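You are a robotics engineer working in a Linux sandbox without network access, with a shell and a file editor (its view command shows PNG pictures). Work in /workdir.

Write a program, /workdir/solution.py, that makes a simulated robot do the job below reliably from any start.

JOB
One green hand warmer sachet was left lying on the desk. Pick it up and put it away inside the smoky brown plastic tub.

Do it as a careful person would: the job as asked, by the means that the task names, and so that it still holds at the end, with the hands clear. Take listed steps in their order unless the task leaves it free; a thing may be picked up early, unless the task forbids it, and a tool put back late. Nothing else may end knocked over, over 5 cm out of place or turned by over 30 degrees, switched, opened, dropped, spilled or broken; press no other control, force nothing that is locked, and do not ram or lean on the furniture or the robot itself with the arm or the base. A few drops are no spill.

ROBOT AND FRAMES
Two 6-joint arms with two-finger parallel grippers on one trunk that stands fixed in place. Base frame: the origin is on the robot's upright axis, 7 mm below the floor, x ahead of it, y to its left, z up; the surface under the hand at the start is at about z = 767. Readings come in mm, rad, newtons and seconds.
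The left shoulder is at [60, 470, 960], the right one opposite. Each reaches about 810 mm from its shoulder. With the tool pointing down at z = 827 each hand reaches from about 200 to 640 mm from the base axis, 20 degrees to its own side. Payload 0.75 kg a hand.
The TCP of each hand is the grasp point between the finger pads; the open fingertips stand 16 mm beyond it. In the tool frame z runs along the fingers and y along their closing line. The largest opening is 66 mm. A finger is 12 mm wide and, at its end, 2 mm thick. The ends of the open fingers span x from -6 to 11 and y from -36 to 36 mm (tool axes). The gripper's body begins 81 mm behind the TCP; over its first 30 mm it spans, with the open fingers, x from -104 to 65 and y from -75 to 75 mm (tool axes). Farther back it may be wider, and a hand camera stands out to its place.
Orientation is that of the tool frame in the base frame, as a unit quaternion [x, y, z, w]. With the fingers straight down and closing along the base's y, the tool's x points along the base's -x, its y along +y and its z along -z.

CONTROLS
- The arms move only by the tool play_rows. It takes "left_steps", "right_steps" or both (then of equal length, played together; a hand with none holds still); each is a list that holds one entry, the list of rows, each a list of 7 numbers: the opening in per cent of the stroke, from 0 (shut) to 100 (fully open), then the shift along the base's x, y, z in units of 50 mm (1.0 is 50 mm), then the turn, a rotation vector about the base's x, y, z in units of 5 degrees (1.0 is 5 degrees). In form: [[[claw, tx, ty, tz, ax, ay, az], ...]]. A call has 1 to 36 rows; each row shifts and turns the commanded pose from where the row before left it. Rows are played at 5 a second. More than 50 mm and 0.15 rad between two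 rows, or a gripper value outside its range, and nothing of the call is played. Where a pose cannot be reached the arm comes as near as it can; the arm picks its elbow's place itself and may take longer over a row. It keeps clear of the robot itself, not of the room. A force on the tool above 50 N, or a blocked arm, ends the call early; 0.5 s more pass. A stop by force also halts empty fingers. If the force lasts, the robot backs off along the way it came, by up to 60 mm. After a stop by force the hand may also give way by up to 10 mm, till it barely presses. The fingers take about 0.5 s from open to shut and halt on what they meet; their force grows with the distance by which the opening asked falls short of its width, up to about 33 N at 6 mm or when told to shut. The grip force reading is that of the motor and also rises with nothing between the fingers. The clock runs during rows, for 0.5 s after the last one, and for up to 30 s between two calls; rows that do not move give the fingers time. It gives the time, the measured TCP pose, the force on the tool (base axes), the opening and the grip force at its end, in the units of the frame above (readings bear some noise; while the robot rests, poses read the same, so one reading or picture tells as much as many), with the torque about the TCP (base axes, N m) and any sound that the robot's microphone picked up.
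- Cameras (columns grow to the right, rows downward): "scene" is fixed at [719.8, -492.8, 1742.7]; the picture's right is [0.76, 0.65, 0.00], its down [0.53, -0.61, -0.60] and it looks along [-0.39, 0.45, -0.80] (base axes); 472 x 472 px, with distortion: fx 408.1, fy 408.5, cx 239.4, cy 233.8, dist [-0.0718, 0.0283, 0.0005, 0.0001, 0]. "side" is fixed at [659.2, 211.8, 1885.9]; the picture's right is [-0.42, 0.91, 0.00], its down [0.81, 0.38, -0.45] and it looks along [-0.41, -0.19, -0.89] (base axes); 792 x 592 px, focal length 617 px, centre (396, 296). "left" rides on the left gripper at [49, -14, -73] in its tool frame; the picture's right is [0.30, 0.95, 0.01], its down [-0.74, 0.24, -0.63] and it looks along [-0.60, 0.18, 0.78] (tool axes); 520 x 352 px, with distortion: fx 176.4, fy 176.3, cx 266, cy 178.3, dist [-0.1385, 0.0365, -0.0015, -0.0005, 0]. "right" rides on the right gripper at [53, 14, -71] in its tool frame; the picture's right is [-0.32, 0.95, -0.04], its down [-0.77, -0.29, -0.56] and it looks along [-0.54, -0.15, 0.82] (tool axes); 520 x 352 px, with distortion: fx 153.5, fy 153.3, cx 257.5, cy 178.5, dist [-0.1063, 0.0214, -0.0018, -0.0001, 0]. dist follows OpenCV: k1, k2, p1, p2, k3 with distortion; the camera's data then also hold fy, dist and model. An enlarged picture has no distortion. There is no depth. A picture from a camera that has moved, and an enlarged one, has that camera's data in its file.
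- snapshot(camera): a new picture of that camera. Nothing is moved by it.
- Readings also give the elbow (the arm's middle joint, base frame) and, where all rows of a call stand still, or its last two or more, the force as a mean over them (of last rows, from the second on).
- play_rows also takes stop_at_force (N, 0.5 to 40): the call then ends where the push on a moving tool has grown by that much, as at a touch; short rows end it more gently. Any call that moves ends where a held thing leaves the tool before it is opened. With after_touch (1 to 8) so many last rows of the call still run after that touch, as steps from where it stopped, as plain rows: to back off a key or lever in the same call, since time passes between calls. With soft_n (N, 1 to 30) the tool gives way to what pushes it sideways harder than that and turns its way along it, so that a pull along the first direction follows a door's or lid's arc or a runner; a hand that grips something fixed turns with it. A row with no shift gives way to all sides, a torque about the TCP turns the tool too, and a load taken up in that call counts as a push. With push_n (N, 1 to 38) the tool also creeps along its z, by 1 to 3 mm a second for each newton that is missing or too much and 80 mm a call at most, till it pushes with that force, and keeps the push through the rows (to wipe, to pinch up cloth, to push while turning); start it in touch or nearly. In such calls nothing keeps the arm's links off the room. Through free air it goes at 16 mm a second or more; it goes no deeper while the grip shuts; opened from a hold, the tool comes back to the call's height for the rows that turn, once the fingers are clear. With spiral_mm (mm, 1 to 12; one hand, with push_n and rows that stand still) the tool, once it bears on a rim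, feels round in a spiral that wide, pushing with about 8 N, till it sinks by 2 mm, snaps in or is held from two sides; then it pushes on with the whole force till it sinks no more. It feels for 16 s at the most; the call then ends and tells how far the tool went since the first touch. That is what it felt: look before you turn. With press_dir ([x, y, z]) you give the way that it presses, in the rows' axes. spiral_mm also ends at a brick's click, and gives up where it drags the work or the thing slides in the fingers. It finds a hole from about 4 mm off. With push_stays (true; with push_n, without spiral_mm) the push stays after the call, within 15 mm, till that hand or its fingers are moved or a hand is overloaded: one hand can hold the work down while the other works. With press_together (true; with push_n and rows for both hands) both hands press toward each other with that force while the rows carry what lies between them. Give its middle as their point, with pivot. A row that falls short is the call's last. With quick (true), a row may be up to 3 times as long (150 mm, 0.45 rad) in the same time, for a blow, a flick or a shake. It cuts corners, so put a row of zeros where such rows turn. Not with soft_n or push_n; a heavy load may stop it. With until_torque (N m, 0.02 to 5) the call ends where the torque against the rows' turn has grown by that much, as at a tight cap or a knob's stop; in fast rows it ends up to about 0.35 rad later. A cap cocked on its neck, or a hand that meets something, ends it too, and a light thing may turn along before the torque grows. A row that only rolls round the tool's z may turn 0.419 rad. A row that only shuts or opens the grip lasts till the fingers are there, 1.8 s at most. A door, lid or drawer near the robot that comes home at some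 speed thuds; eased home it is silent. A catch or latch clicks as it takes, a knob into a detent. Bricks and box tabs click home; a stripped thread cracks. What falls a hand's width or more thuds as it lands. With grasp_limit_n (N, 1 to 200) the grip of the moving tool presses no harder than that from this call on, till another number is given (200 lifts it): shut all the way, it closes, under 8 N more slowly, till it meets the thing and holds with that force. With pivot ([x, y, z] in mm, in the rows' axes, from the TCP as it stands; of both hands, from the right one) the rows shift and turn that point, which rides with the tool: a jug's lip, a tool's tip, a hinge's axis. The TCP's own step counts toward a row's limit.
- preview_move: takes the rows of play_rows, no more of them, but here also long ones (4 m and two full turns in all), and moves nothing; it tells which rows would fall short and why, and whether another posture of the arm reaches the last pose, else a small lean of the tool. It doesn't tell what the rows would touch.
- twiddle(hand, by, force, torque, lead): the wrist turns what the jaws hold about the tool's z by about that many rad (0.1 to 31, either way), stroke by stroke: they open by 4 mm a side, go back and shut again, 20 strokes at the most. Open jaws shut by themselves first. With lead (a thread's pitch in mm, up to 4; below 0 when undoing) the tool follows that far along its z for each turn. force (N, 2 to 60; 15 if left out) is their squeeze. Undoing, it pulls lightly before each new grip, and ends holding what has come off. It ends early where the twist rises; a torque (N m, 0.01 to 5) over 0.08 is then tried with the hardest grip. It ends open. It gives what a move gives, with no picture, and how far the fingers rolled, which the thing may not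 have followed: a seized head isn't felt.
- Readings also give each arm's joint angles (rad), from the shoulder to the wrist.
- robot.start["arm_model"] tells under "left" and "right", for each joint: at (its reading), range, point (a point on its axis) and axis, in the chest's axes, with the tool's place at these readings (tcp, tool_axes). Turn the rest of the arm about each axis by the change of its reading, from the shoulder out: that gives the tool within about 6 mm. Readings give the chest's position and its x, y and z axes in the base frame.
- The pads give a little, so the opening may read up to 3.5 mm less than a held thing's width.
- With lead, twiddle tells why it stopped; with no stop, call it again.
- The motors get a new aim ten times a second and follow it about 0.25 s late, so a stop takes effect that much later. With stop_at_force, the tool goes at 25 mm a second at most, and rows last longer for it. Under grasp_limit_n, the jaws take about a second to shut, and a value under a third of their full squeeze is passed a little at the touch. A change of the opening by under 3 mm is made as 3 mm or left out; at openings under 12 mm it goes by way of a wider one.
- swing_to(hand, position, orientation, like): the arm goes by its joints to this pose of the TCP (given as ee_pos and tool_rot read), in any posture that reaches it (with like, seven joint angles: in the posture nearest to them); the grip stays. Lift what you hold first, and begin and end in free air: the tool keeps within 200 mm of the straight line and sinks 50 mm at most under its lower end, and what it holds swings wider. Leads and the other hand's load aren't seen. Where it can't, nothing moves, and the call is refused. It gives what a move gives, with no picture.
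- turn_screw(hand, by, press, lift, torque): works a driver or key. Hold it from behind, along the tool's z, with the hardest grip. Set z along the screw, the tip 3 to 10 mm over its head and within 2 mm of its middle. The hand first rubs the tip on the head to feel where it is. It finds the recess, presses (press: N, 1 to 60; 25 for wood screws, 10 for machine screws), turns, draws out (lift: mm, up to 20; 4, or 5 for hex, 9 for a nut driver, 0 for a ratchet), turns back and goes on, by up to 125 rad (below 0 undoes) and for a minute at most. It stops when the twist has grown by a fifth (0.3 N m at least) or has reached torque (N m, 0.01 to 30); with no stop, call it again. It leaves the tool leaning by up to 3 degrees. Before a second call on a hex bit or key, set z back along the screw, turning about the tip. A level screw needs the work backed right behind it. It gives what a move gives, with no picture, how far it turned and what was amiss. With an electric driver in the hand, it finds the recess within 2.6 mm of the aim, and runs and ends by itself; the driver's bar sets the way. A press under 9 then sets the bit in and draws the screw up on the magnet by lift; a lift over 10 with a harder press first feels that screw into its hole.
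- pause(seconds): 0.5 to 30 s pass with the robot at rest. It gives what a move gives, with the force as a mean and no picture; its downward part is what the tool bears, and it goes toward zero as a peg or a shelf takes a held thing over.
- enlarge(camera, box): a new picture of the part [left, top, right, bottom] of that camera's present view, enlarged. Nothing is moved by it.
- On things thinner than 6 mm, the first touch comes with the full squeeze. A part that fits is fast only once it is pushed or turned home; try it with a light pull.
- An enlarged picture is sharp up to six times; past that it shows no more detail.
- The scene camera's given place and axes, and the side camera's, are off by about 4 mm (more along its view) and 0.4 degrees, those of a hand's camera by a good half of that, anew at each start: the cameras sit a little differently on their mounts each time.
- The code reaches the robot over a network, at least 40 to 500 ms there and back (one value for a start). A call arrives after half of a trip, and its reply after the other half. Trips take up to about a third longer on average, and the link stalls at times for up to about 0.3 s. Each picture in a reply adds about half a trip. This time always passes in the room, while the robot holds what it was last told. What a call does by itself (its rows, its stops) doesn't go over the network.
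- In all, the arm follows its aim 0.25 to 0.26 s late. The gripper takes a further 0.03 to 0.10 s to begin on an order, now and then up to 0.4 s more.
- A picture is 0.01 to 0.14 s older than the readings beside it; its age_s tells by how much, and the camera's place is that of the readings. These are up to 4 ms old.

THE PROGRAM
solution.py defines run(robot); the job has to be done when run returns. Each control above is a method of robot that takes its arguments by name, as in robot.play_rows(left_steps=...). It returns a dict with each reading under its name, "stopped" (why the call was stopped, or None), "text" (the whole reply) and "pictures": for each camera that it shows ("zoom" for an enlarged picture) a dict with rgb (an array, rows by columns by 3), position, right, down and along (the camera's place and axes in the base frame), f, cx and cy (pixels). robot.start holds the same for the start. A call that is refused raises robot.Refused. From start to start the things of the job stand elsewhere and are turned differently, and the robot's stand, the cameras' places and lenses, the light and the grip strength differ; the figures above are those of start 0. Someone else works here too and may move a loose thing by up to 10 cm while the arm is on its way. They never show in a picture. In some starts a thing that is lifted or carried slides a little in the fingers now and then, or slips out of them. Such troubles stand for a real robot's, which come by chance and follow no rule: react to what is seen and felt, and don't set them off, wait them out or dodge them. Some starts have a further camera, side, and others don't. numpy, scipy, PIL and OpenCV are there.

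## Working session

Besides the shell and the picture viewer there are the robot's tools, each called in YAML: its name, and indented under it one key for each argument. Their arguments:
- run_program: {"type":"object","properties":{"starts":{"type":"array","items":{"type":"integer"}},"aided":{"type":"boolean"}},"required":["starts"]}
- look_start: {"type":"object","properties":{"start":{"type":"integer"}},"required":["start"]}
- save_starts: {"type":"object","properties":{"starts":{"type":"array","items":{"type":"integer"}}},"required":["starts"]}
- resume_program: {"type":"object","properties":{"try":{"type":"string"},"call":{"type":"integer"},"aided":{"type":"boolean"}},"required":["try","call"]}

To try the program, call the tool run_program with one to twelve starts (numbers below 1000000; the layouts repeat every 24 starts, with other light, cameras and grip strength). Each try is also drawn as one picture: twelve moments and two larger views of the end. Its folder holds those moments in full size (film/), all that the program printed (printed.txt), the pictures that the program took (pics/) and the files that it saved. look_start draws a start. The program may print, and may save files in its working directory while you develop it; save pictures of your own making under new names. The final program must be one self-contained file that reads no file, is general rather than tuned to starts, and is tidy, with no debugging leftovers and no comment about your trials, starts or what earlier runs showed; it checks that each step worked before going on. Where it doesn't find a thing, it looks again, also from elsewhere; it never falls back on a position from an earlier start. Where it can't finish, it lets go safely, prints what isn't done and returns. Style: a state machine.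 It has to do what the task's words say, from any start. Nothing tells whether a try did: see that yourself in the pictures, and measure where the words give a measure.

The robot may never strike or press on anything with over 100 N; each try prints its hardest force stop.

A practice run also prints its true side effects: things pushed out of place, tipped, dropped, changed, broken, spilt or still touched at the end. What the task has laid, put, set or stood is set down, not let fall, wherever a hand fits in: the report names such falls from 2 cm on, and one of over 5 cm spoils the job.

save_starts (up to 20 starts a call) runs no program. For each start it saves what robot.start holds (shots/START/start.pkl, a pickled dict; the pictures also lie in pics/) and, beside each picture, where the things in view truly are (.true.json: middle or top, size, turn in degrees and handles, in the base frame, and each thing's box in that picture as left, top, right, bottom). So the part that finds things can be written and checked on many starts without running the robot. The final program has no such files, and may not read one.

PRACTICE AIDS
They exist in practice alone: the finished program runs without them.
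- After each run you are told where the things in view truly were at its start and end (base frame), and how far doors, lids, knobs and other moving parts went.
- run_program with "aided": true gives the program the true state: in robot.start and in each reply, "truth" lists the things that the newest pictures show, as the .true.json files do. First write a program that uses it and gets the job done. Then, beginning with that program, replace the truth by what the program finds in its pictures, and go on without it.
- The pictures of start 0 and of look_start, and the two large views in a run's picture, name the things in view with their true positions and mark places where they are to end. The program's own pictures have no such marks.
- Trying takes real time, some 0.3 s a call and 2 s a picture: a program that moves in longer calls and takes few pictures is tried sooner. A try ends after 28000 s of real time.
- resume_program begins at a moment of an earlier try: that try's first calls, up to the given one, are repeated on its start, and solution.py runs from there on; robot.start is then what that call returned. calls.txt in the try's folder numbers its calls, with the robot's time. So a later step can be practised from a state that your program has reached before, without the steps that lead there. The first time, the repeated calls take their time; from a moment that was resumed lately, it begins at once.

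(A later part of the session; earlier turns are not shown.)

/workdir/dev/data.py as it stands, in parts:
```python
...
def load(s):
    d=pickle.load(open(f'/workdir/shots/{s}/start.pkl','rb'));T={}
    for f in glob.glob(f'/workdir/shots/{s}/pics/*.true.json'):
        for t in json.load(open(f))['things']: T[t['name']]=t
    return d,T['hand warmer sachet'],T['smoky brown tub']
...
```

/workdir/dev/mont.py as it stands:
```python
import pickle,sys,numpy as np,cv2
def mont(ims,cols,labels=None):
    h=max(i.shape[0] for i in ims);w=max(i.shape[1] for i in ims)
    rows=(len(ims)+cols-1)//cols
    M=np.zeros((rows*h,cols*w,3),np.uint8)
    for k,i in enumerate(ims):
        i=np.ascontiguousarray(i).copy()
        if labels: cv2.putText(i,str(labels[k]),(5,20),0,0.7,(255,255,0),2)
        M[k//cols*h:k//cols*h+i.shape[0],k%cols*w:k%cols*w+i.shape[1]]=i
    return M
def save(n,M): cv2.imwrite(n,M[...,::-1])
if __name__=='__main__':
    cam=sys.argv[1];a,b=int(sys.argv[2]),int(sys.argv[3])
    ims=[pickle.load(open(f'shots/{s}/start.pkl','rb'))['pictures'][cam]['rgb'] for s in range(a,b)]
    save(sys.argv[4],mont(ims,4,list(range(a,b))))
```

run_program:
  starts: [432,433,434,435,436,437,438,439,440,441,442,443]

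```text
start 432: the program ran to its end; ended at 93 s after 82 calls; force stops 0; side effects: none; picture: runs/057_start432/film.png
truly, at the start (base frame, mm): hand warmer sachet middle [446.0, -417.0, 771.0], turned 78.0 degrees; smoky brown tub middle [368.0, -215.0, 828.0], turned -160.0 degrees
truly, at the end (base frame, mm): hand warmer sachet middle [368.0, -214.0, 781.0]; smoky brown tub middle [368.0, -215.0, 828.0], turned -160.0 degrees
truly, parts that move: side unit top drawer slides from 0 (shut) to 360 (open) mm: 0 at the start, 0 to 0 on the way, 0 at the end; desk fan speed dial turns from 0 (shut) to 120 (open) degrees: 0 at the start, 0 to 0 on the way, 0 at the end; side unit middle drawer slides from 0 (shut) to 360 (open) mm: 27.5 at the start, 27.5 to 27.5 on the way, 27.5 at the end; desk lamp switch slides from 0 (shut) to 2 (open) mm: -0 at the start, -0 to -0 on the way, -0 at the end; desk fan vanes turns from 0 (shut) to 180 (open) degrees: 0 at the start, 0 to 0 on the way, 0 at the end
Done: the sachet lies in the tub.

start 433: the program ran to its end; ended at 144 s after 110 calls; force stops 0; side effects: none; picture: runs/057_start433/film.png
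truly, at the start (base frame, mm): hand warmer sachet middle [606.0, -99.0, 767.0], turned 31.0 degrees; smoky brown tub middle [495.0, 87.0, 824.0], turned 33.0 degrees
truly, at the end (base frame, mm): hand warmer sachet middle [484.0, 66.0, 777.0]; smoky brown tub middle [500.0, 84.0, 824.0], turned 30.0 degrees
truly, parts that move: side unit top drawer slides from 0 (shut) to 360 (open) mm: 64.1 at the start, 64.1 to 64.1 on the way, 64.1 at the end; ink pad lid turns from 0 (shut) to 115 (open) degrees: -0 at the start, -0 to -0 on the way, -0 at the end; side unit middle drawer slides from 0 (shut) to 360 (open) mm: 0 at the start, 0 to 0 on the way, 0 at the end; desk fan speed dial turns from 0 (shut) to 120 (open) degrees: 0 at the start, 0 to 0 on the way, 0 at the end; desk lamp switch slides from 0 (shut) to 2 (open) mm: -0 at the start, -0 to -0 on the way, -0 at the end
Done: the sachet lies in the tub.

start 434: the program ran to its end; ended at 144 s after 104 calls; force stops 0; side effects: none; picture: runs/057_start434/film.png
truly, at the start (base frame, mm): hand warmer sachet middle [637.0, -190.0, 758.0], turned -11.0 degrees; smoky brown tub middle [397.0, 112.0, 816.0], turned -138.0 degrees
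truly, at the end (base frame, mm): hand warmer sachet middle [412.0, 120.0, 765.0]; smoky brown tub middle [397.0, 112.0, 816.0], turned -138.0 degrees
truly, parts that move: side unit top drawer slides from 0 (shut) to 360 (open) mm: 0 at the start, 0 to 0 on the way, 0 at the end; desk fan speed dial turns from 0 (shut) to 120 (open) degrees: 0 at the start, 0 to 0 on the way, 0 at the end; desk fan vanes turns from 0 (shut) to 180 (open) degrees: 0 at the start, 0 to 0 on the way, 0 at the end; side unit middle drawer slides from 0 (shut) to 360 (open) mm: 36 at the start, 36 to 36 on the way, 36 at the end; desk lamp switch slides from 0 (shut) to 2 (open) mm: -0 at the start, -0 to -0 on the way, -0 at the end
Done: the sachet lies in the tub.

start 435: the program ran to its end; ended at 84 s after 56 calls; force stops 0; side effects: none; picture: runs/057_start435/film.png
truly, at the start (base frame, mm): hand warmer sachet middle [488.0, -124.0, 761.0], turned 141.0 degrees; smoky brown tub middle [353.0, 34.0, 819.0], turned 139.0 degrees
truly, at the end (base frame, mm): hand warmer sachet middle [378.0, 19.0, 769.0]; smoky brown tub middle [353.0, 34.0, 819.0], turned 139.0 degrees
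truly, parts that move: side unit top drawer slides from 0 (shut) to 360 (open) mm: 0 at the start, 0 to 0 on the way, 0 at the end; desk fan speed dial turns from 0 (shut) to 120 (open) degrees: 0 at the start, 0 to 0 on the way, 0 at the end; side unit middle drawer slides from 0 (shut) to 360 (open) mm: 0 at the start, 0 to 0 on the way, 0 at the end
Done: the sachet lies in the tub.

start 436: the program ran to its end; ended at 195 s after 127 calls; force stops 0; side effects: none; picture: runs/057_start436/film.png
truly, at the start (base frame, mm): hand warmer sachet middle [603.0, -202.0, 760.0], turned 97.0 degrees; smoky brown tub middle [432.0, -48.0, 818.0], turned -36.0 degrees
truly, at the end (base frame, mm): hand warmer sachet middle [432.0, -63.0, 765.0]; smoky brown tub middle [432.0, -48.0, 818.0], turned -36.0 degrees
truly, parts that move: side unit top drawer slides from 0 (shut) to 360 (open) mm: 0 at the start, 0 to 0 on the way, 0 at the end; desk fan speed dial turns from 0 (shut) to 120 (open) degrees: 0 at the start, 0 to 0 on the way, 0 at the end; desk fan vanes turns from 0 (shut) to 180 (open) degrees: 0 at the start, 0 to 0 on the way, 0 at the end; side unit middle drawer slides from 0 (shut) to 360 (open) mm: 0 at the start, 0 to 0 on the way, 0 at the end; kitchen scale tare button slides from 0 (shut) to 2 (open) mm: -0 at the start, -0 to -0 on the way, -0 at the end
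Done: the sachet lies in the tub.

start 437: the program ran to its end; ended at 66 s after 56 calls; force stops 0; side effects: none; picture: runs/057_start437/film.png
truly, at the start (base frame, mm): hand warmer sachet middle [615.0, -165.0, 772.0], turned -166.0 degrees; smoky brown tub middle [418.0, -29.0, 830.0], turned -134.0 degrees
truly, at the end (base frame, mm): hand warmer sachet middle [417.0, -30.0, 779.0]; smoky brown tub middle [418.0, -29.0, 830.0], turned -134.0 degrees
truly, parts that move: side unit top drawer slides from 0 (shut) to 360 (open) mm: 0 at the start, 0 to 0 on the way, 0 at the end; desk fan speed dial turns from 0 (shut) to 120 (open) degrees: 0 at the start, 0 to 0 on the way, 0 at the end; desk fan vanes turns from 0 (shut) to 180 (open) degrees: 0 at the start, 0 to 0 on the way, 0 at the end; side unit middle drawer slides from 0 (shut) to 360 (open) mm: 0 at the start, 0 to 0 on the way, 0 at the end; desk lamp switch slides from 0 (shut) to 2 (open) mm: -0 at the start, -0 to -0 on the way, -0 at the end
Done: the sachet lies in the tub.

start 438: the program ran to its end; ended at 73 s after 57 calls; force stops 0; side effects: none; picture: runs/057_start438/film.png
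truly, at the start (base frame, mm): hand warmer sachet middle [580.0, -242.0, 771.0], turned 160.0 degrees; smoky brown tub middle [467.0, -32.0, 828.0], turned 36.0 degrees
truly, at the end (base frame, mm): hand warmer sachet middle [465.0, -41.0, 778.0]; smoky brown tub middle [467.0, -32.0, 828.0], turned 36.0 degrees
truly, parts that move: side unit top drawer slides from 0 (shut) to 360 (open) mm: 0 at the start, 0 to 0 on the way, 0 at the end; desk fan speed dial turns from 0 (shut) to 120 (open) degrees: 0 at the start, 0 to 0 on the way, 0 at the end; desk fan vanes turns from 0 (shut) to 180 (open) degrees: 0 at the start, 0 to 0 on the way, 0 at the end; side unit middle drawer slides from 0 (shut) to 360 (open) mm: 0 at the start, 0 to 0 on the way, 0 at the end; desk lamp switch slides from 0 (shut) to 2 (open) mm: -0 at the start, -0 to -0 on the way, -0 at the end
Done: the sachet lies in the tub.

start 439: the program ran to its end; ended at 62 s after 56 calls; force stops 0; side effects: none; picture: runs/057_start439/film.png
truly, at the start (base frame, mm): hand warmer sachet middle [542.0, -62.0, 762.0], turned -27.0 degrees; smoky brown tub middle [351.0, 49.0, 820.0], turned 135.0 degrees
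truly, at the end (base frame, mm): hand warmer sachet middle [353.0, 34.0, 779.0]; smoky brown tub middle [352.0, 49.0, 820.0], turned 135.0 degrees
truly, parts that move: side unit top drawer slides from 0 (shut) to 360 (open) mm: 0 at the start, 0 to 0 on the way, 0 at the end; desk fan speed dial turns from 0 (shut) to 120 (open) degrees: 0 at the start, 0 to 0 on the way, 0 at the end; side unit middle drawer slides from 0 (shut) to 360 (open) mm: 58.6 at the start, 58.6 to 58.6 on the way, 58.6 at the end; desk fan vanes turns from 0 (shut) to 180 (open) degrees: 0 at the start, 0 to 0 on the way, 0 at the end
Done: the sachet lies in the tub.

start 440: the program ran to its end; ended at 75 s after 59 calls; force stops 0; side effects: none; picture: runs/057_start440/film.png
truly, at the start (base frame, mm): hand warmer sachet middle [569.0, -98.0, 757.0], turned 134.0 degrees; smoky brown tub middle [445.0, 32.0, 815.0], turned 29.0 degrees
truly, at the end (base frame, mm): hand warmer sachet middle [481.0, 52.0, 765.0]; smoky brown tub middle [445.0, 32.0, 815.0], turned 29.0 degrees
truly, parts that move: side unit top drawer slides from 0 (shut) to 360 (open) mm: 0 at the start, 0 to 0 on the way, 0 at the end; desk fan speed dial turns from 0 (shut) to 120 (open) degrees: 0 at the start, 0 to 0 on the way, 0 at the end; side unit middle drawer slides from 0 (shut) to 360 (open) mm: 0 at the start, 0 to 0 on the way, 0 at the end; desk lamp switch slides from 0 (shut) to 2 (open) mm: -0 at the start, -0 to -0 on the way, -0 at the end
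Done: the sachet lies in the tub.

start 441: the program ran to its end; ended at 92 s after 68 calls; force stops 0; side effects: none; picture: runs/057_start441/film.png
truly, at the start (base frame, mm): hand warmer sachet middle [579.0, -36.0, 761.0], turned -98.0 degrees; smoky brown tub middle [401.0, 149.0, 819.0], turned -141.0 degrees
truly, at the end (base frame, mm): hand warmer sachet middle [404.0, 146.0, 785.0]; smoky brown tub middle [404.0, 146.0, 819.0], turned -141.0 degrees
truly, parts that move: side unit top drawer slides from 0 (shut) to 360 (open) mm: 44 at the start, 44 to 44 on the way, 44 at the end; desk fan speed dial turns from 0 (shut) to 120 (open) degrees: 0 at the start, 0 to 0 on the way, 0 at the end; side unit middle drawer slides from 0 (shut) to 360 (open) mm: 29.8 at the start, 29.8 to 29.8 on the way, 29.8 at the end; desk fan vanes turns from 0 (shut) to 180 (open) degrees: 0 at the start, 0 to 0 on the way, 0 at the end; desk lamp switch slides from 0 (shut) to 2 (open) mm: -0 at the start, -0 to -0 on the way, -0 at the end
Done: the sachet lies in the tub.

start 442: the program ran to its end; ended at 119 s after 59 calls; force stops 0; side effects: none; picture: runs/057_start442/film.png
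truly, at the start (base frame, mm): hand warmer sachet middle [520.0, -122.0, 758.0], turned -169.0 degrees; smoky brown tub middle [446.0, 72.0, 816.0], turned -139.0 degrees
truly, at the end (base frame, mm): hand warmer sachet middle [459.0, 80.0, 765.0]; smoky brown tub middle [446.0, 72.0, 816.0], turned -139.0 degrees
truly, parts that move: side unit top drawer slides from 0 (shut) to 360 (open) mm: 0 at the start, 0 to 0 on the way, 0 at the end; side unit middle drawer slides from 0 (shut) to 360 (open) mm: 0 at the start, 0 to 0 on the way, 0 at the end
Done: the sachet lies in the tub.

start 443: the program ran to its end; ended at 87 s after 67 calls; force stops 0; side effects: none; picture: runs/057_start443/film.png
truly, at the start (base frame, mm): hand warmer sachet middle [496.0, -67.0, 767.0], turned -53.0 degrees; smoky brown tub middle [415.0, 89.0, 825.0], turned 32.0 degrees
truly, at the end (base frame, mm): hand warmer sachet middle [447.0, 107.0, 774.0]; smoky brown tub middle [415.0, 89.0, 825.0], turned 32.0 degrees
truly, parts that move: side unit top drawer slides from 0 (shut) to 360 (open) mm: 0 at the start, 0 to 0 on the way, 0 at the end; kitchen scale tare button slides from 0 (shut) to 2 (open) mm: -0 at the start, -0 to -0 on the way, -0 at the end; desk lamp switch slides from 0 (shut) to 2 (open) mm: -0 at the start, -0 to -0 on the way, -0 at the end
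Done: the sachet lies in the tub.
```

View /workdir/runs/057_start441/film.png

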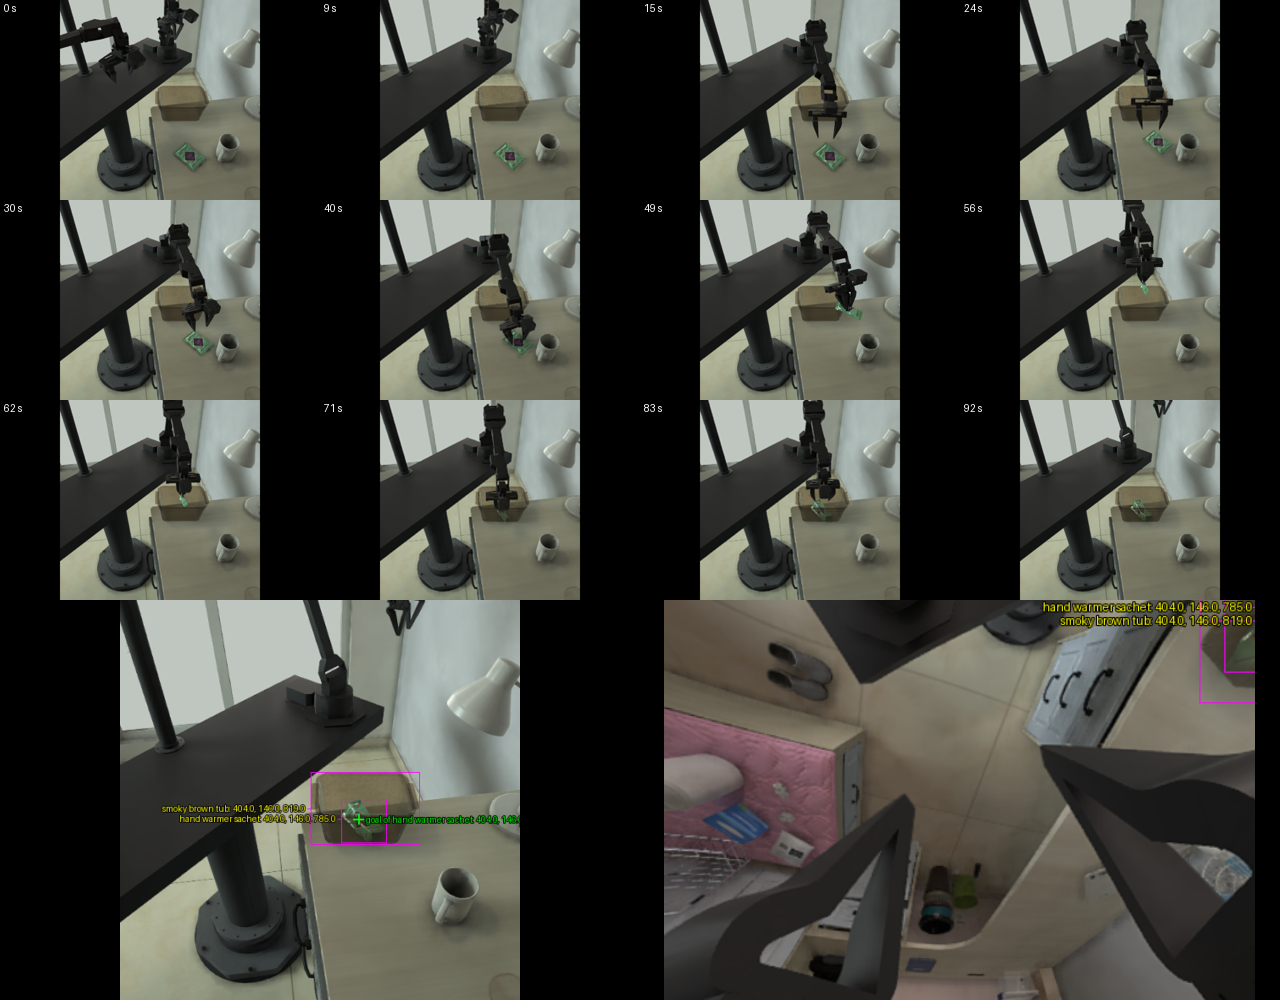

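run_program:
  starts: [444,445,446,447,448,449,450,451,452,453,454,455]

```text
start 444: the program ran to its end; ended at 68 s after 55 calls; force stops 0; side effects: none; picture: runs/058_start444/film.png
truly, at the start (base frame, mm): hand warmer sachet middle [401.0, -529.0, 759.0], turned 140.0 degrees; smoky brown tub middle [337.0, -221.0, 817.0], turned 23.0 degrees; mug middle [532.0, -391.0, 803.0], turned -159.0 degrees; lid middle [688.0, -363.0, 966.0], turned -87.0 degrees; water bottle middle [688.0, -363.0, 862.0], turned -87.0 degrees
truly, at the end (base frame, mm): hand warmer sachet middle [319.0, -223.0, 766.0]; smoky brown tub middle [337.0, -221.0, 817.0], turned 23.0 degrees; mug middle [532.0, -391.0, 803.0], turned -159.0 degrees
truly, parts that move: side unit top drawer slides from 0 (shut) to 360 (open) mm: 43.3 at the start, 43.3 to 43.3 on the way, 43.3 at the end; desk fan speed dial turns from 0 (shut) to 120 (open) degrees: 0 at the start, 0 to 0 on the way, 0 at the end; desk fan vanes turns from 0 (shut) to 180 (open) degrees: 0 at the start, 0 to 0 on the way, 0 at the end; desk lamp switch slides from 0 (shut) to 2 (open) mm: -0 at the start, -0 to -0 on the way, -0 at the end
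Done: the sachet lies in the tub.

start 445: the program ran to its end; ended at 125 s after 91 calls; force stops 0; side effects: none; picture: runs/058_start445/film.png
truly, at the start (base frame, mm): hand warmer sachet middle [551.0, -186.0, 755.0], turned -103.0 degrees; smoky brown tub middle [386.0, 12.0, 813.0], turned 136.0 degrees
truly, at the end (base frame, mm): hand warmer sachet middle [374.0, 30.0, 763.0]; smoky brown tub middle [384.0, 5.0, 813.0], turned 136.0 degrees
truly, parts that move: side unit top drawer slides from 0 (shut) to 360 (open) mm: 0 at the start, 0 to 0 on the way, 0 at the end; desk fan speed dial turns from 0 (shut) to 120 (open) degrees: 0 at the start, 0 to 0 on the way, 0 at the end; side unit middle drawer slides from 0 (shut) to 360 (open) mm: 0 at the start, 0 to 0 on the way, 0 at the end; kitchen scale tare button slides from 0 (shut) to 2 (open) mm: -0 at the start, -0 to -0 on the way, -0 at the end; desk fan vanes turns from 0 (shut) to 180 (open) degrees: 0 at the start, 0 to 0 on the way, 0 at the end
Done: the sachet lies in the tub.

start 446: the program ran to its end; ended at 182 s after 122 calls; force stops 0; side effects: none; picture: runs/058_start446/film.png
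truly, at the start (base frame, mm): hand warmer sachet middle [610.0, -140.0, 767.0], turned -171.0 degrees; smoky brown tub middle [517.0, 51.0, 825.0], turned -141.0 degrees
truly, at the end (base frame, mm): hand warmer sachet middle [507.0, 38.0, 774.0]; smoky brown tub middle [516.0, 48.0, 825.0], turned -141.0 degrees
truly, parts that move: side unit top drawer slides from 0 (shut) to 360 (open) mm: 0 at the start, 0 to 0 on the way, 0 at the end; side unit middle drawer slides from 0 (shut) to 360 (open) mm: 0 at the start, 0 to 0 on the way, 0 at the end; desk fan speed dial turns from 0 (shut) to 120 (open) degrees: 0 at the start, 0 to 0 on the way, 0 at the end; desk lamp switch slides from 0 (shut) to 2 (open) mm: -0 at the start, -0 to -0 on the way, -0 at the end
Done: the sachet lies in the tub.

start 447: the program ran to its end; ended at 114 s after 86 calls; force stops 0; side effects: none; picture: runs/058_start447/film.png
truly, at the start (base frame, mm): hand warmer sachet middle [559.0, -177.0, 773.0], turned 160.0 degrees; smoky brown tub middle [424.0, -4.0, 830.0], turned 140.0 degrees
truly, at the end (base frame, mm): hand warmer sachet middle [410.0, 3.0, 780.0]; smoky brown tub middle [424.0, -4.0, 830.0], turned 140.0 degrees
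truly, parts that move: side unit top drawer slides from 0 (shut) to 360 (open) mm: 0 at the start, 0 to 0 on the way, 0 at the end; desk fan speed dial turns from 0 (shut) to 120 (open) degrees: 0 at the start, 0 to 0 on the way, 0 at the end; side unit middle drawer slides from 0 (shut) to 360 (open) mm: 54.7 at the start, 54.7 to 54.7 on the way, 54.7 at the end
Done: the sachet lies in the tub.

start 448: the program ran to its end; ended at 83 s after 59 calls; force stops 0; side effects: none; picture: runs/058_start448/film.png
truly, at the start (base frame, mm): hand warmer sachet middle [648.0, -113.0, 754.0], turned 29.0 degrees; smoky brown tub middle [471.0, 46.0, 812.0], turned 57.0 degrees; lid middle [757.0, 183.0, 961.0], turned -98.0 degrees
truly, at the end (base frame, mm): hand warmer sachet middle [494.0, 81.0, 765.0]; smoky brown tub middle [478.0, 54.0, 812.0], turned 56.0 degrees
truly, parts that move: side unit top drawer slides from 0 (shut) to 360 (open) mm: 0 at the start, 0 to 0 on the way, 0 at the end; desk fan speed dial turns from 0 (shut) to 120 (open) degrees: 0 at the start, 0 to 0 on the way, 0 at the end; desk fan vanes turns from 0 (shut) to 180 (open) degrees: 0 at the start, 0 to 0 on the way, 0 at the end; desk lamp switch slides from 0 (shut) to 2 (open) mm: -0 at the start, -0 to -0 on the way, -0 at the end
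Done: the sachet lies in the tub.

start 449: the program ran to its end; ended at 72 s after 56 calls; force stops 0; side effects: none; picture: runs/058_start449/film.png
truly, at the start (base frame, mm): hand warmer sachet middle [517.0, -37.0, 758.0], turned -50.0 degrees; smoky brown tub middle [384.0, 66.0, 816.0], turned 40.0 degrees
truly, at the end (base frame, mm): hand warmer sachet middle [404.0, 76.0, 765.0]; smoky brown tub middle [384.0, 66.0, 816.0], turned 40.0 degrees
truly, parts that move: side unit top drawer slides from 0 (shut) to 360 (open) mm: 0 at the start, 0 to 0 on the way, 0 at the end; side unit middle drawer slides from 0 (shut) to 360 (open) mm: 0 at the start, 0 to 0 on the way, 0 at the end; desk fan speed dial turns from 0 (shut) to 120 (open) degrees: 0 at the start, 0 to 0 on the way, 0 at the end; desk lamp switch slides from 0 (shut) to 2 (open) mm: -0 at the start, -0 to -0 on the way, -0 at the end
Done: the sachet lies in the tub.

start 450: the program ran to its end; ended at 115 s after 86 calls; force stops 0; side effects: none; picture: runs/058_start450/film.png
truly, at the start (base frame, mm): hand warmer sachet middle [489.0, -120.0, 755.0], turned -37.0 degrees; smoky brown tub middle [406.0, 71.0, 813.0], turned -121.0 degrees
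truly, at the end (base frame, mm): hand warmer sachet middle [422.0, 92.0, 766.0]; smoky brown tub middle [406.0, 71.0, 813.0], turned -121.0 degrees
truly, parts that move: side unit top drawer slides from 0 (shut) to 360 (open) mm: 55 at the start, 55 to 55 on the way, 55 at the end; desk fan speed dial turns from 0 (shut) to 120 (open) degrees: 0 at the start, 0 to 0 on the way, 0 at the end; side unit middle drawer slides from 0 (shut) to 360 (open) mm: 61.4 at the start, 61.4 to 61.4 on the way, 61.4 at the end; desk lamp switch slides from 0 (shut) to 2 (open) mm: -0 at the start, -0 to -0 on the way, -0 at the end
Done: the sachet lies in the tub.

start 451: the program ran to its end; ended at 88 s after 50 calls; force stops 0; side effects: none; picture: runs/058_start451/film.png
truly, at the start (base frame, mm): hand warmer sachet middle [579.0, -207.0, 762.0], turned -87.0 degrees; smoky brown tub middle [443.0, 48.0, 820.0], turned -139.0 degrees
truly, at the end (base frame, mm): hand warmer sachet middle [440.0, 56.0, 768.0]; smoky brown tub middle [443.0, 48.0, 820.0], turned -139.0 degrees
truly, parts that move: side unit top drawer slides from 0 (shut) to 360 (open) mm: 0 at the start, 0 to 0 on the way, 0 at the end; desk fan speed dial turns from 0 (shut) to 120 (open) degrees: 0 at the start, 0 to 0 on the way, 0 at the end; side unit middle drawer slides from 0 (shut) to 360 (open) mm: 0 at the start, 0 to 0 on the way, 0 at the end; desk lamp switch slides from 0 (shut) to 2 (open) mm: -0 at the start, -0 to -0 on the way, -0 at the end
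Done: the sachet lies in the tub.

start 452: the program ran to its end; ended at 86 s after 61 calls; force stops 0; side effects: none; picture: runs/058_start452/film.png
truly, at the start (base frame, mm): hand warmer sachet middle [524.0, -55.0, 769.0], turned -59.0 degrees; smoky brown tub middle [397.0, 123.0, 826.0], turned -135.0 degrees; mug middle [673.0, 81.0, 813.0], turned -130.0 degrees
truly, at the end (base frame, mm): hand warmer sachet middle [393.0, 121.0, 776.0]; smoky brown tub middle [397.0, 123.0, 826.0], turned -135.0 degrees
truly, parts that move: side unit top drawer slides from 0 (shut) to 360 (open) mm: 0 at the start, 0 to 0 on the way, 0 at the end; side unit middle drawer slides from 0 (shut) to 360 (open) mm: 32.2 at the start, 32.2 to 32.2 on the way, 32.2 at the end; desk fan speed dial turns from 0 (shut) to 120 (open) degrees: 0 at the start, 0 to 0 on the way, 0 at the end
Done: the sachet lies in the tub.

start 453: the program ran to its end; ended at 105 s after 83 calls; force stops 0; side effects: none; picture: runs/058_start453/film.png
truly, at the start (base frame, mm): hand warmer sachet middle [609.0, -107.0, 773.0], turned 59.0 degrees; smoky brown tub middle [355.0, 100.0, 830.0], turned 42.0 degrees; mug middle [644.0, 114.0, 817.0], turned -122.0 degrees; lid middle [738.0, 292.0, 979.0], turned -100.0 degrees
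truly, at the end (base frame, mm): hand warmer sachet middle [370.0, 122.0, 786.0]; smoky brown tub middle [355.0, 100.0, 830.0], turned 42.0 degrees; desk lamp middle [605.0, 392.0, 997.0], turned -38.0 degrees
truly, parts that move: side unit top drawer slides from 0 (shut) to 360 (open) mm: 0 at the start, 0 to 0 on the way, 0 at the end; desk fan speed dial turns from 0 (shut) to 120 (open) degrees: 0 at the start, 0 to 0 on the way, 0 at the end; side unit middle drawer slides from 0 (shut) to 360 (open) mm: 0 at the start, 0 to 0 on the way, 0 at the end; desk fan vanes turns from 0 (shut) to 180 (open) degrees: 0 at the start, 0 to 0 on the way, 0 at the end; kitchen scale tare button slides from 0 (shut) to 2 (open) mm: -0 at the start, -0 to -0 on the way, -0 at the end
Done: the sachet lies in the tub.

start 454: the program ran to its end; ended at 90 s after 57 calls; force stops 0; side effects: none; picture: runs/058_start454/film.png
truly, at the start (base frame, mm): hand warmer sachet middle [634.0, -131.0, 772.0], turned -23.0 degrees; smoky brown tub middle [478.0, 21.0, 830.0], turned 125.0 degrees
truly, at the end (base frame, mm): hand warmer sachet middle [478.0, 26.0, 798.0]; smoky brown tub middle [478.0, 21.0, 830.0], turned 125.0 degrees
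truly, parts that move: side unit top drawer slides from 0 (shut) to 360 (open) mm: 0 at the start, 0 to 0 on the way, 0 at the end; desk fan speed dial turns from 0 (shut) to 120 (open) degrees: 0 at the start, 0 to 0 on the way, 0 at the end; side unit middle drawer slides from 0 (shut) to 360 (open) mm: 0 at the start, 0 to 0 on the way, 0 at the end; desk fan vanes turns from 0 (shut) to 180 (open) degrees: 0 at the start, 0 to 0 on the way, 0 at the end
Done: the sachet lies in the tub.

start 455: the program ran to its end; ended at 97 s after 67 calls; force stops 0; side effects: none; picture: runs/058_start455/film.png
truly, at the start (base frame, mm): hand warmer sachet middle [599.0, -51.0, 763.0], turned 132.0 degrees; smoky brown tub middle [401.0, 91.0, 821.0], turned 51.0 degrees
truly, at the end (base frame, mm): hand warmer sachet middle [410.0, 129.0, 776.0]; smoky brown tub middle [401.0, 91.0, 821.0], turned 51.0 degrees
truly, parts that move: side unit top drawer slides from 0 (shut) to 360 (open) mm: 0 at the start, 0 to 0 on the way, 0 at the end; desk fan speed dial turns from 0 (shut) to 120 (open) degrees: 0 at the start, 0 to 0 on the way, 0 at the end; desk fan vanes turns from 0 (shut) to 180 (open) degrees: 0 at the start, 0 to 0 on the way, 0 at the end; side unit middle drawer slides from 0 (shut) to 360 (open) mm: 0 at the start, 0 to 0 on the way, 0 at the end; desk lamp switch slides from 0 (shut) to 2 (open) mm: -0 at the start, -0 to -0 on the way, -0 at the end
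Done: the sachet lies in the tub.
```

```bash
cd /workdir && ls runs/058_start446/film; python - <<'E'
import sys,glob,os,re,json; sys.path.insert(0,'/workdir/dev')
from mont import *
ims=[];names=[]
for d in sorted(glob.glob('runs/05[78]_*')):
    fs=sorted(f for f in glob.glob(d+'/film/*') if f.endswith(('png','jpg')))
    f=[x for x in fs if cv2.imread(x).shape[0]==cv2.imread(x).shape[1]][-1]
    im=cv2.imread(f)[...,::-1];h=im.shape[0]
    im=im[int(.15*h):int(.9*h),int(.2*h):int(.95*h)]
    ims.append(cv2.resize(im,(300,300),interpolation=cv2.INTER_AREA));names.append(d[-3:])
    seq=''.join({'play_rows':'m','snapshot':'.','swing_to':'S'}.get(l.split()[-1],'?') for l in open(d+'/calls.txt') if l[0].isdigit())
    print(d[-3:],seq)
save('dev/m.png',mont(ims,6,names))
E
```

```text
00_0s.png
01_17s.png
02_27s.png
03_43s.png
04_67s.png
05_77s.png
06_94s.png
07_109s.png
08_126s.png
09_147s.png
10_156s.png
11_182s.pngTraceback (most recent call last):
  File "<stdin>", line 6, in <module>
IndexError: list index out of range
```

View /workdir/dev/m.png

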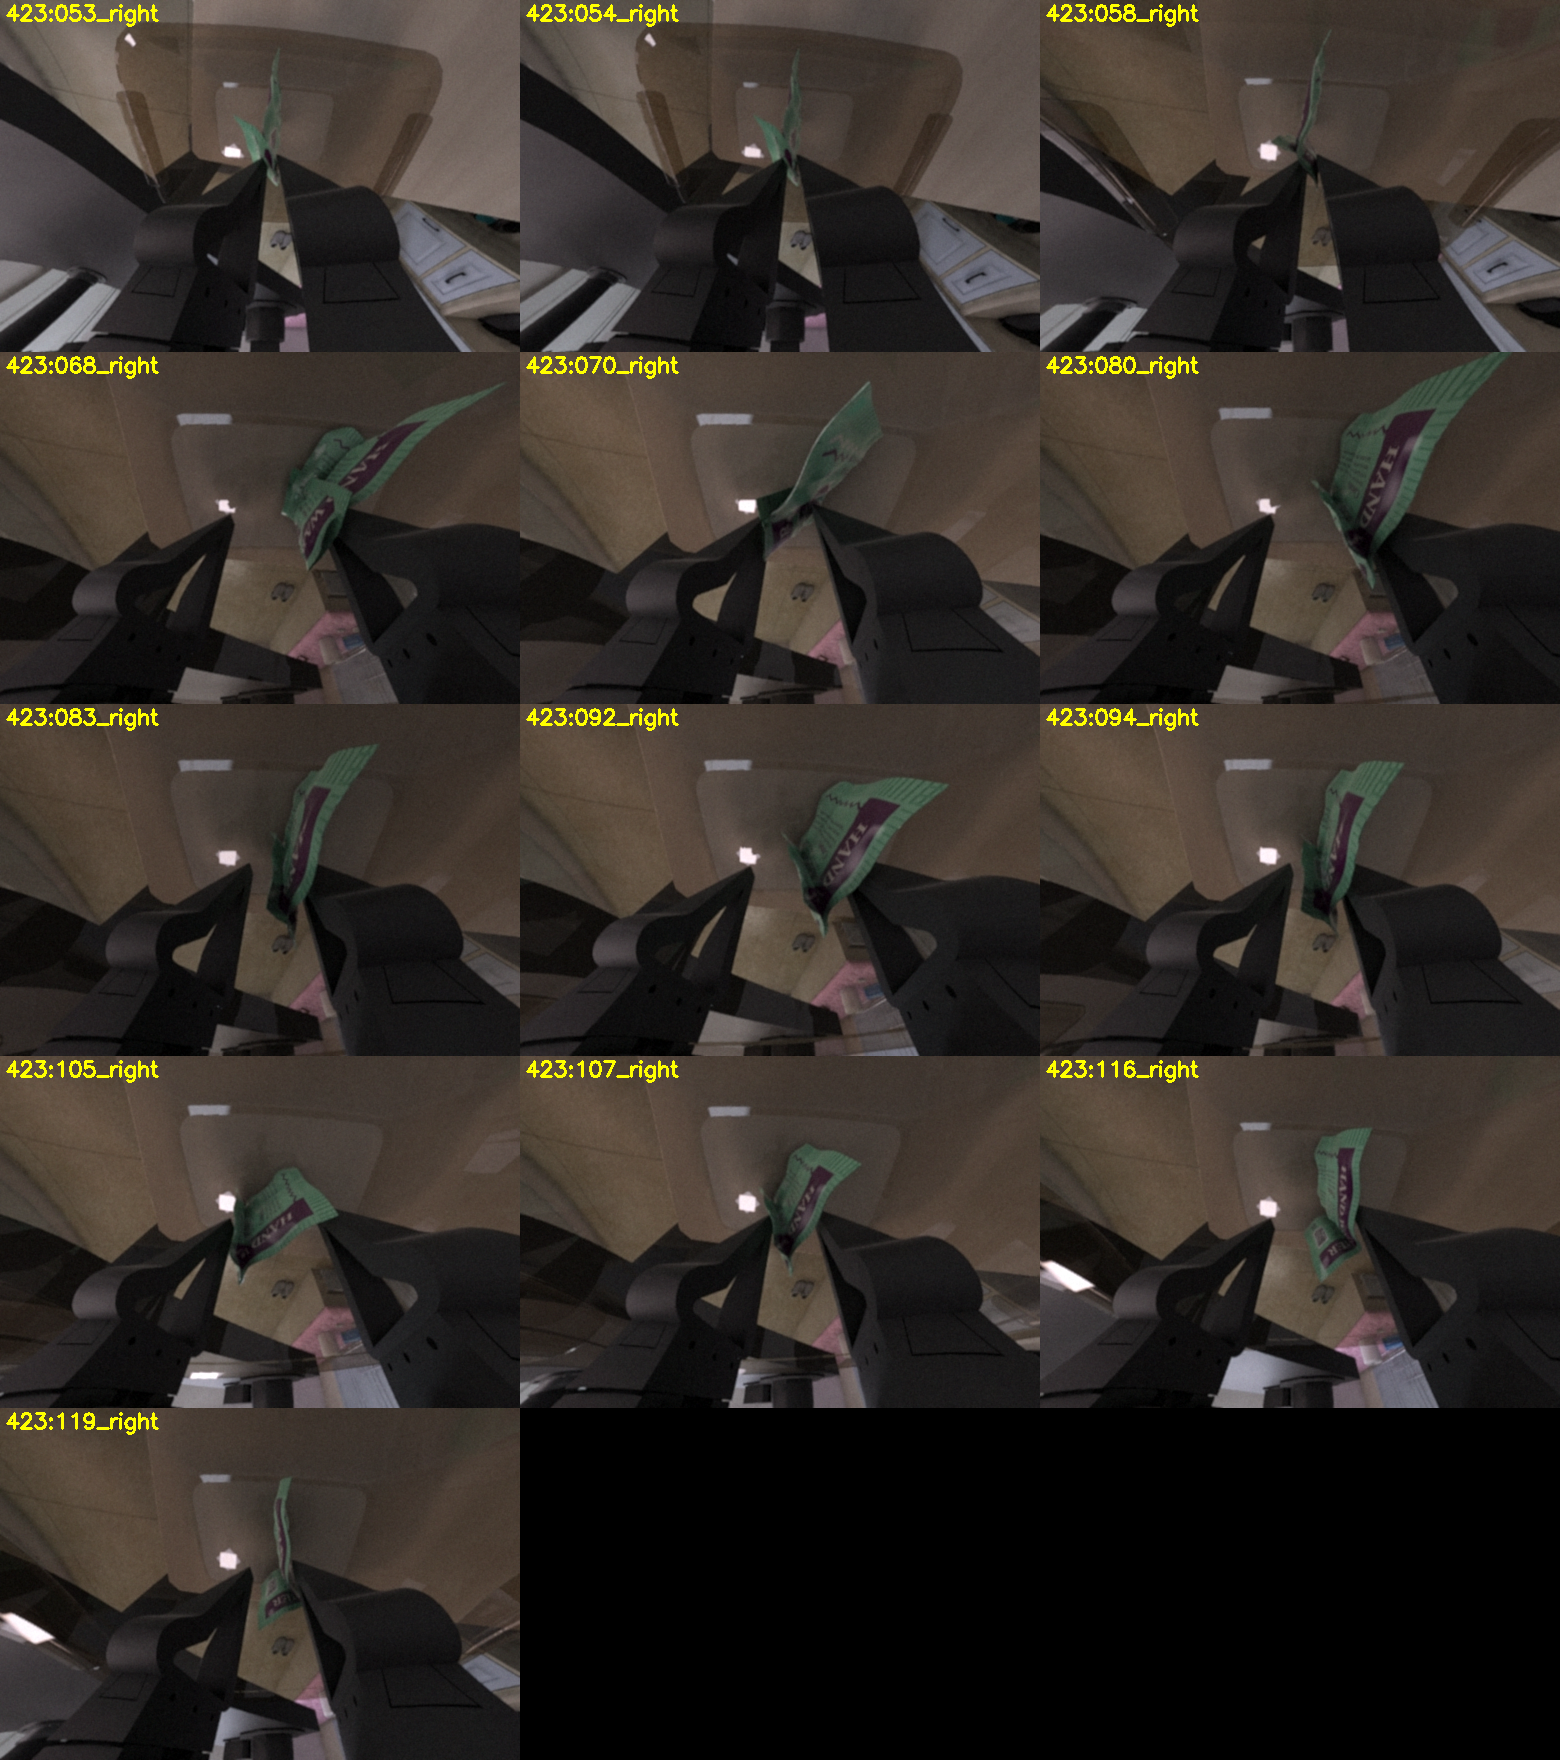

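```bash
cd /workdir && python - <<'E'
import sys,glob,os,re,json; sys.path.insert(0,'/workdir/dev')
from mont import *
ims=[];names=[]
for d in sorted(glob.glob('runs/05[78]_*')):
    im=cv2.imread(d+'/film.png')[600:1000,120:520,::-1]
    ims.append(np.ascontiguousarray(im[90:320,110:340]));names.append(d[-3:])
    seq=''.join({'play_rows':'m','snapshot':'.','swing_to':'S'}.get(l.split()[-1],'?') for l in open(d+'/calls.txt') if l[0].isdigit())
    print(d[-3:],re.sub('m+',lambda m:str(len(m.group())),seq))
save('dev/ends.png',mont(ims,6,names))
E
```

```text
432 ..2...1...1...3.4.1.3..1...1...3.3...1....1....1...8.1.1.1.2.1
433 ..3...1...3.4...2....1....1...7.1.8.1.9.1.8.1.8.1.9.1.2.2
434 ..2...1...3.4.1.3..1...1...3.4.1.3..1...1...3.4...2....1....1...7.1.2.1.2.1
435 ..2...1...3.4...1....2....1...8.1.1.1.2.1
436 ..2...1...3.4.1.3..1...4...1...4...1...2.4...1.1.3..1...1...3.5....1....2....1...8.1.1.1.2.1
437 ..2...1...3.4...1....2....1...8.1.1.1.2.1
438 ..2...1...3.4...1....2....1...8.1.2.1.2.1
439 ..2...1...3.4...1....2....1...8.1.1.1.2.1
440 ..2...1...3.7...2....1....1...8.1.1.1.2.1
441 ..2...1...4...1...3.4...2....2....1...8.1.1.1.2.1
442 ..2...1...3.4.1.3..1...1...3.4...2.1.3..1.1
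443 ..2...1...4...1...3.4...2....1....1...8.1.1.1.2.1
444 ..2...1...3.4...1....1....1...8.1.1.1.2.1
445 ..2...1...4...1...4.4...2....1....1...8.1.8.1.8.1.1.1.2.2
446 ..3...1...3.4...2.1.4..2...1...3.4....2.1.4..2...1...3.4....1....2....1...7.1.2.1.2.2
447 ..2...1...4.4.1.3..1...1...1...3.4...2....1....1...8.1.1.1.2.2
448 ..2...1...3.4...3....1....1...9.1.2.1.2.1
449 ..2...1...3.4...1....2....1...8.1.1.1.2.1
450 ..2...1...3.4...2.1.3..1...1...3.4....2....1....1...8.1.1.1.2.1
451 ..2...1...3.4...2....1....1...2.2.2..1.1
452 ..2...1...1...3.4...2....2....1...8.1.1.1.2.1
453 ..2...1...4...1...3.6...3....2....1...8.1.8.1.2.1.2.1
454 ..2...1...3.4...1....2....1...8.1.1.1.2.2
455 ..2...1...3.4...1....2....1...8.1.8.1.1.1.2.1
```

View /workdir/dev/ends.png

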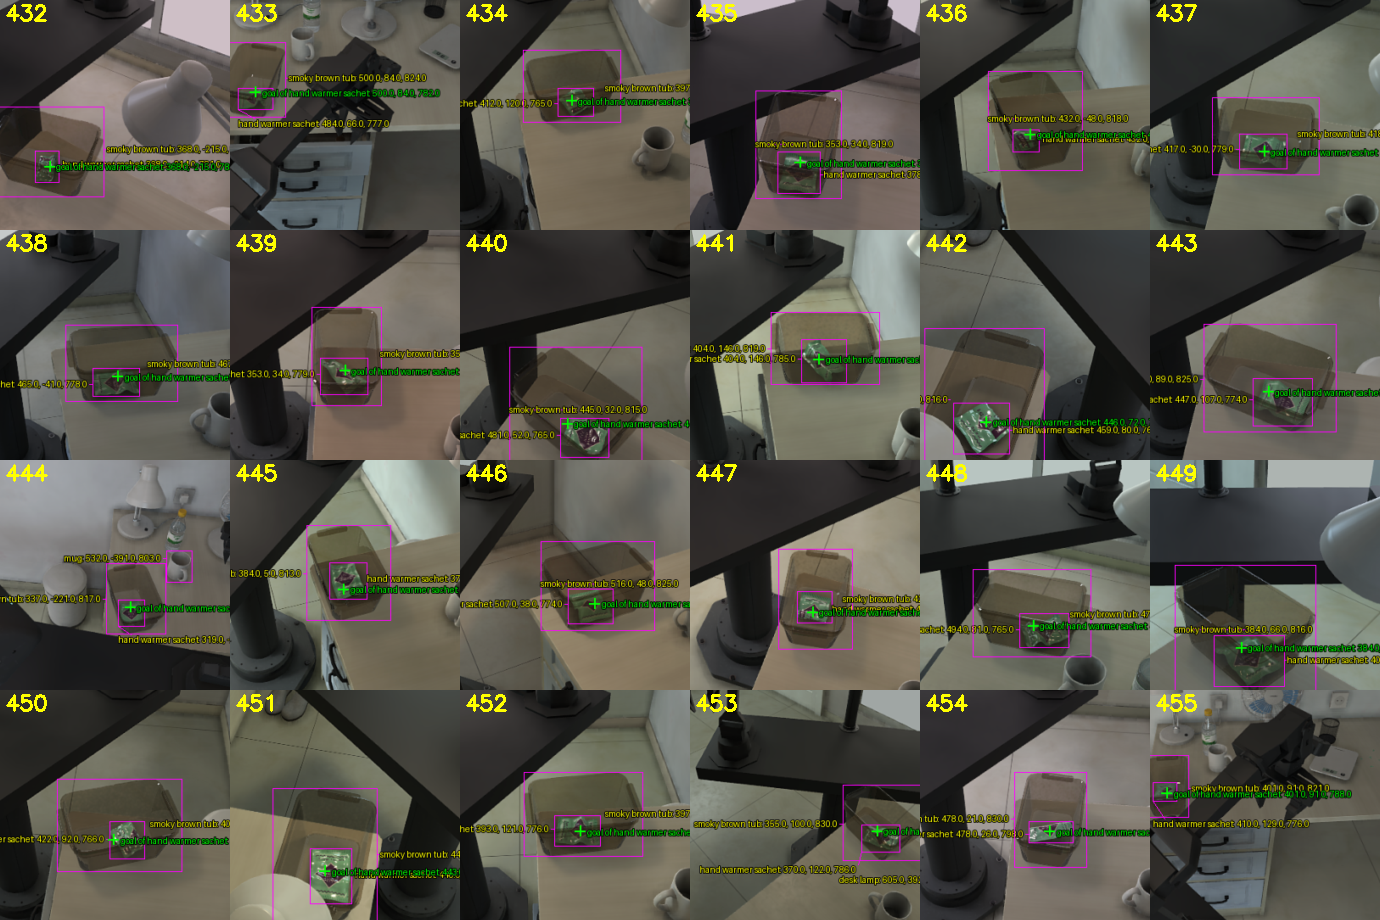

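```bash
cd /workdir && python - <<'E'
import sys,glob,os,re,json; sys.path.insert(0,'/workdir/dev')
from mont import *
ims=[];names=[]
for d,sl in (('057_start442',slice(-4,None)),('058_start451',slice(-8,None)),('058_start450',slice(2,6)),('058_start446',slice(3,11))):
    fs=[f for f in sorted(glob.glob(f'runs/{d}/pics/*t.png')) if '000_' not in f][sl]
    for f in fs:
        j=json.load(open(f[:-3]+'json'))
        ims.append(cv2.resize(cv2.imread(f)[...,::-1],None,fx=.7,fy=.7,interpolation=cv2.INTER_AREA));names.append(d[-3:]+':'+os.path.basename(f)[:3]+' z%d'%j['position'][2])
save('dev/slips.png',mont(ims,4,names))
E
tail -18 runs/058_start451/calls.txt
```

```text
33 52.0 s snapshot
34 54.7 s play_rows
35 55.1 s snapshot
36 55.7 s snapshot
37 56.2 s snapshot
38 58.1 s play_rows
39 59.2 s play_rows
40 59.5 s snapshot
41 62.8 s play_rows
42 64.2 s play_rows
43 64.6 s snapshot
44 67.0 s play_rows
45 72.5 s play_rows
46 72.8 s snapshot
47 73.4 s snapshot
48 81.8 s play_rows
49 82.2 s snapshot
50 87.3 s play_rows
```

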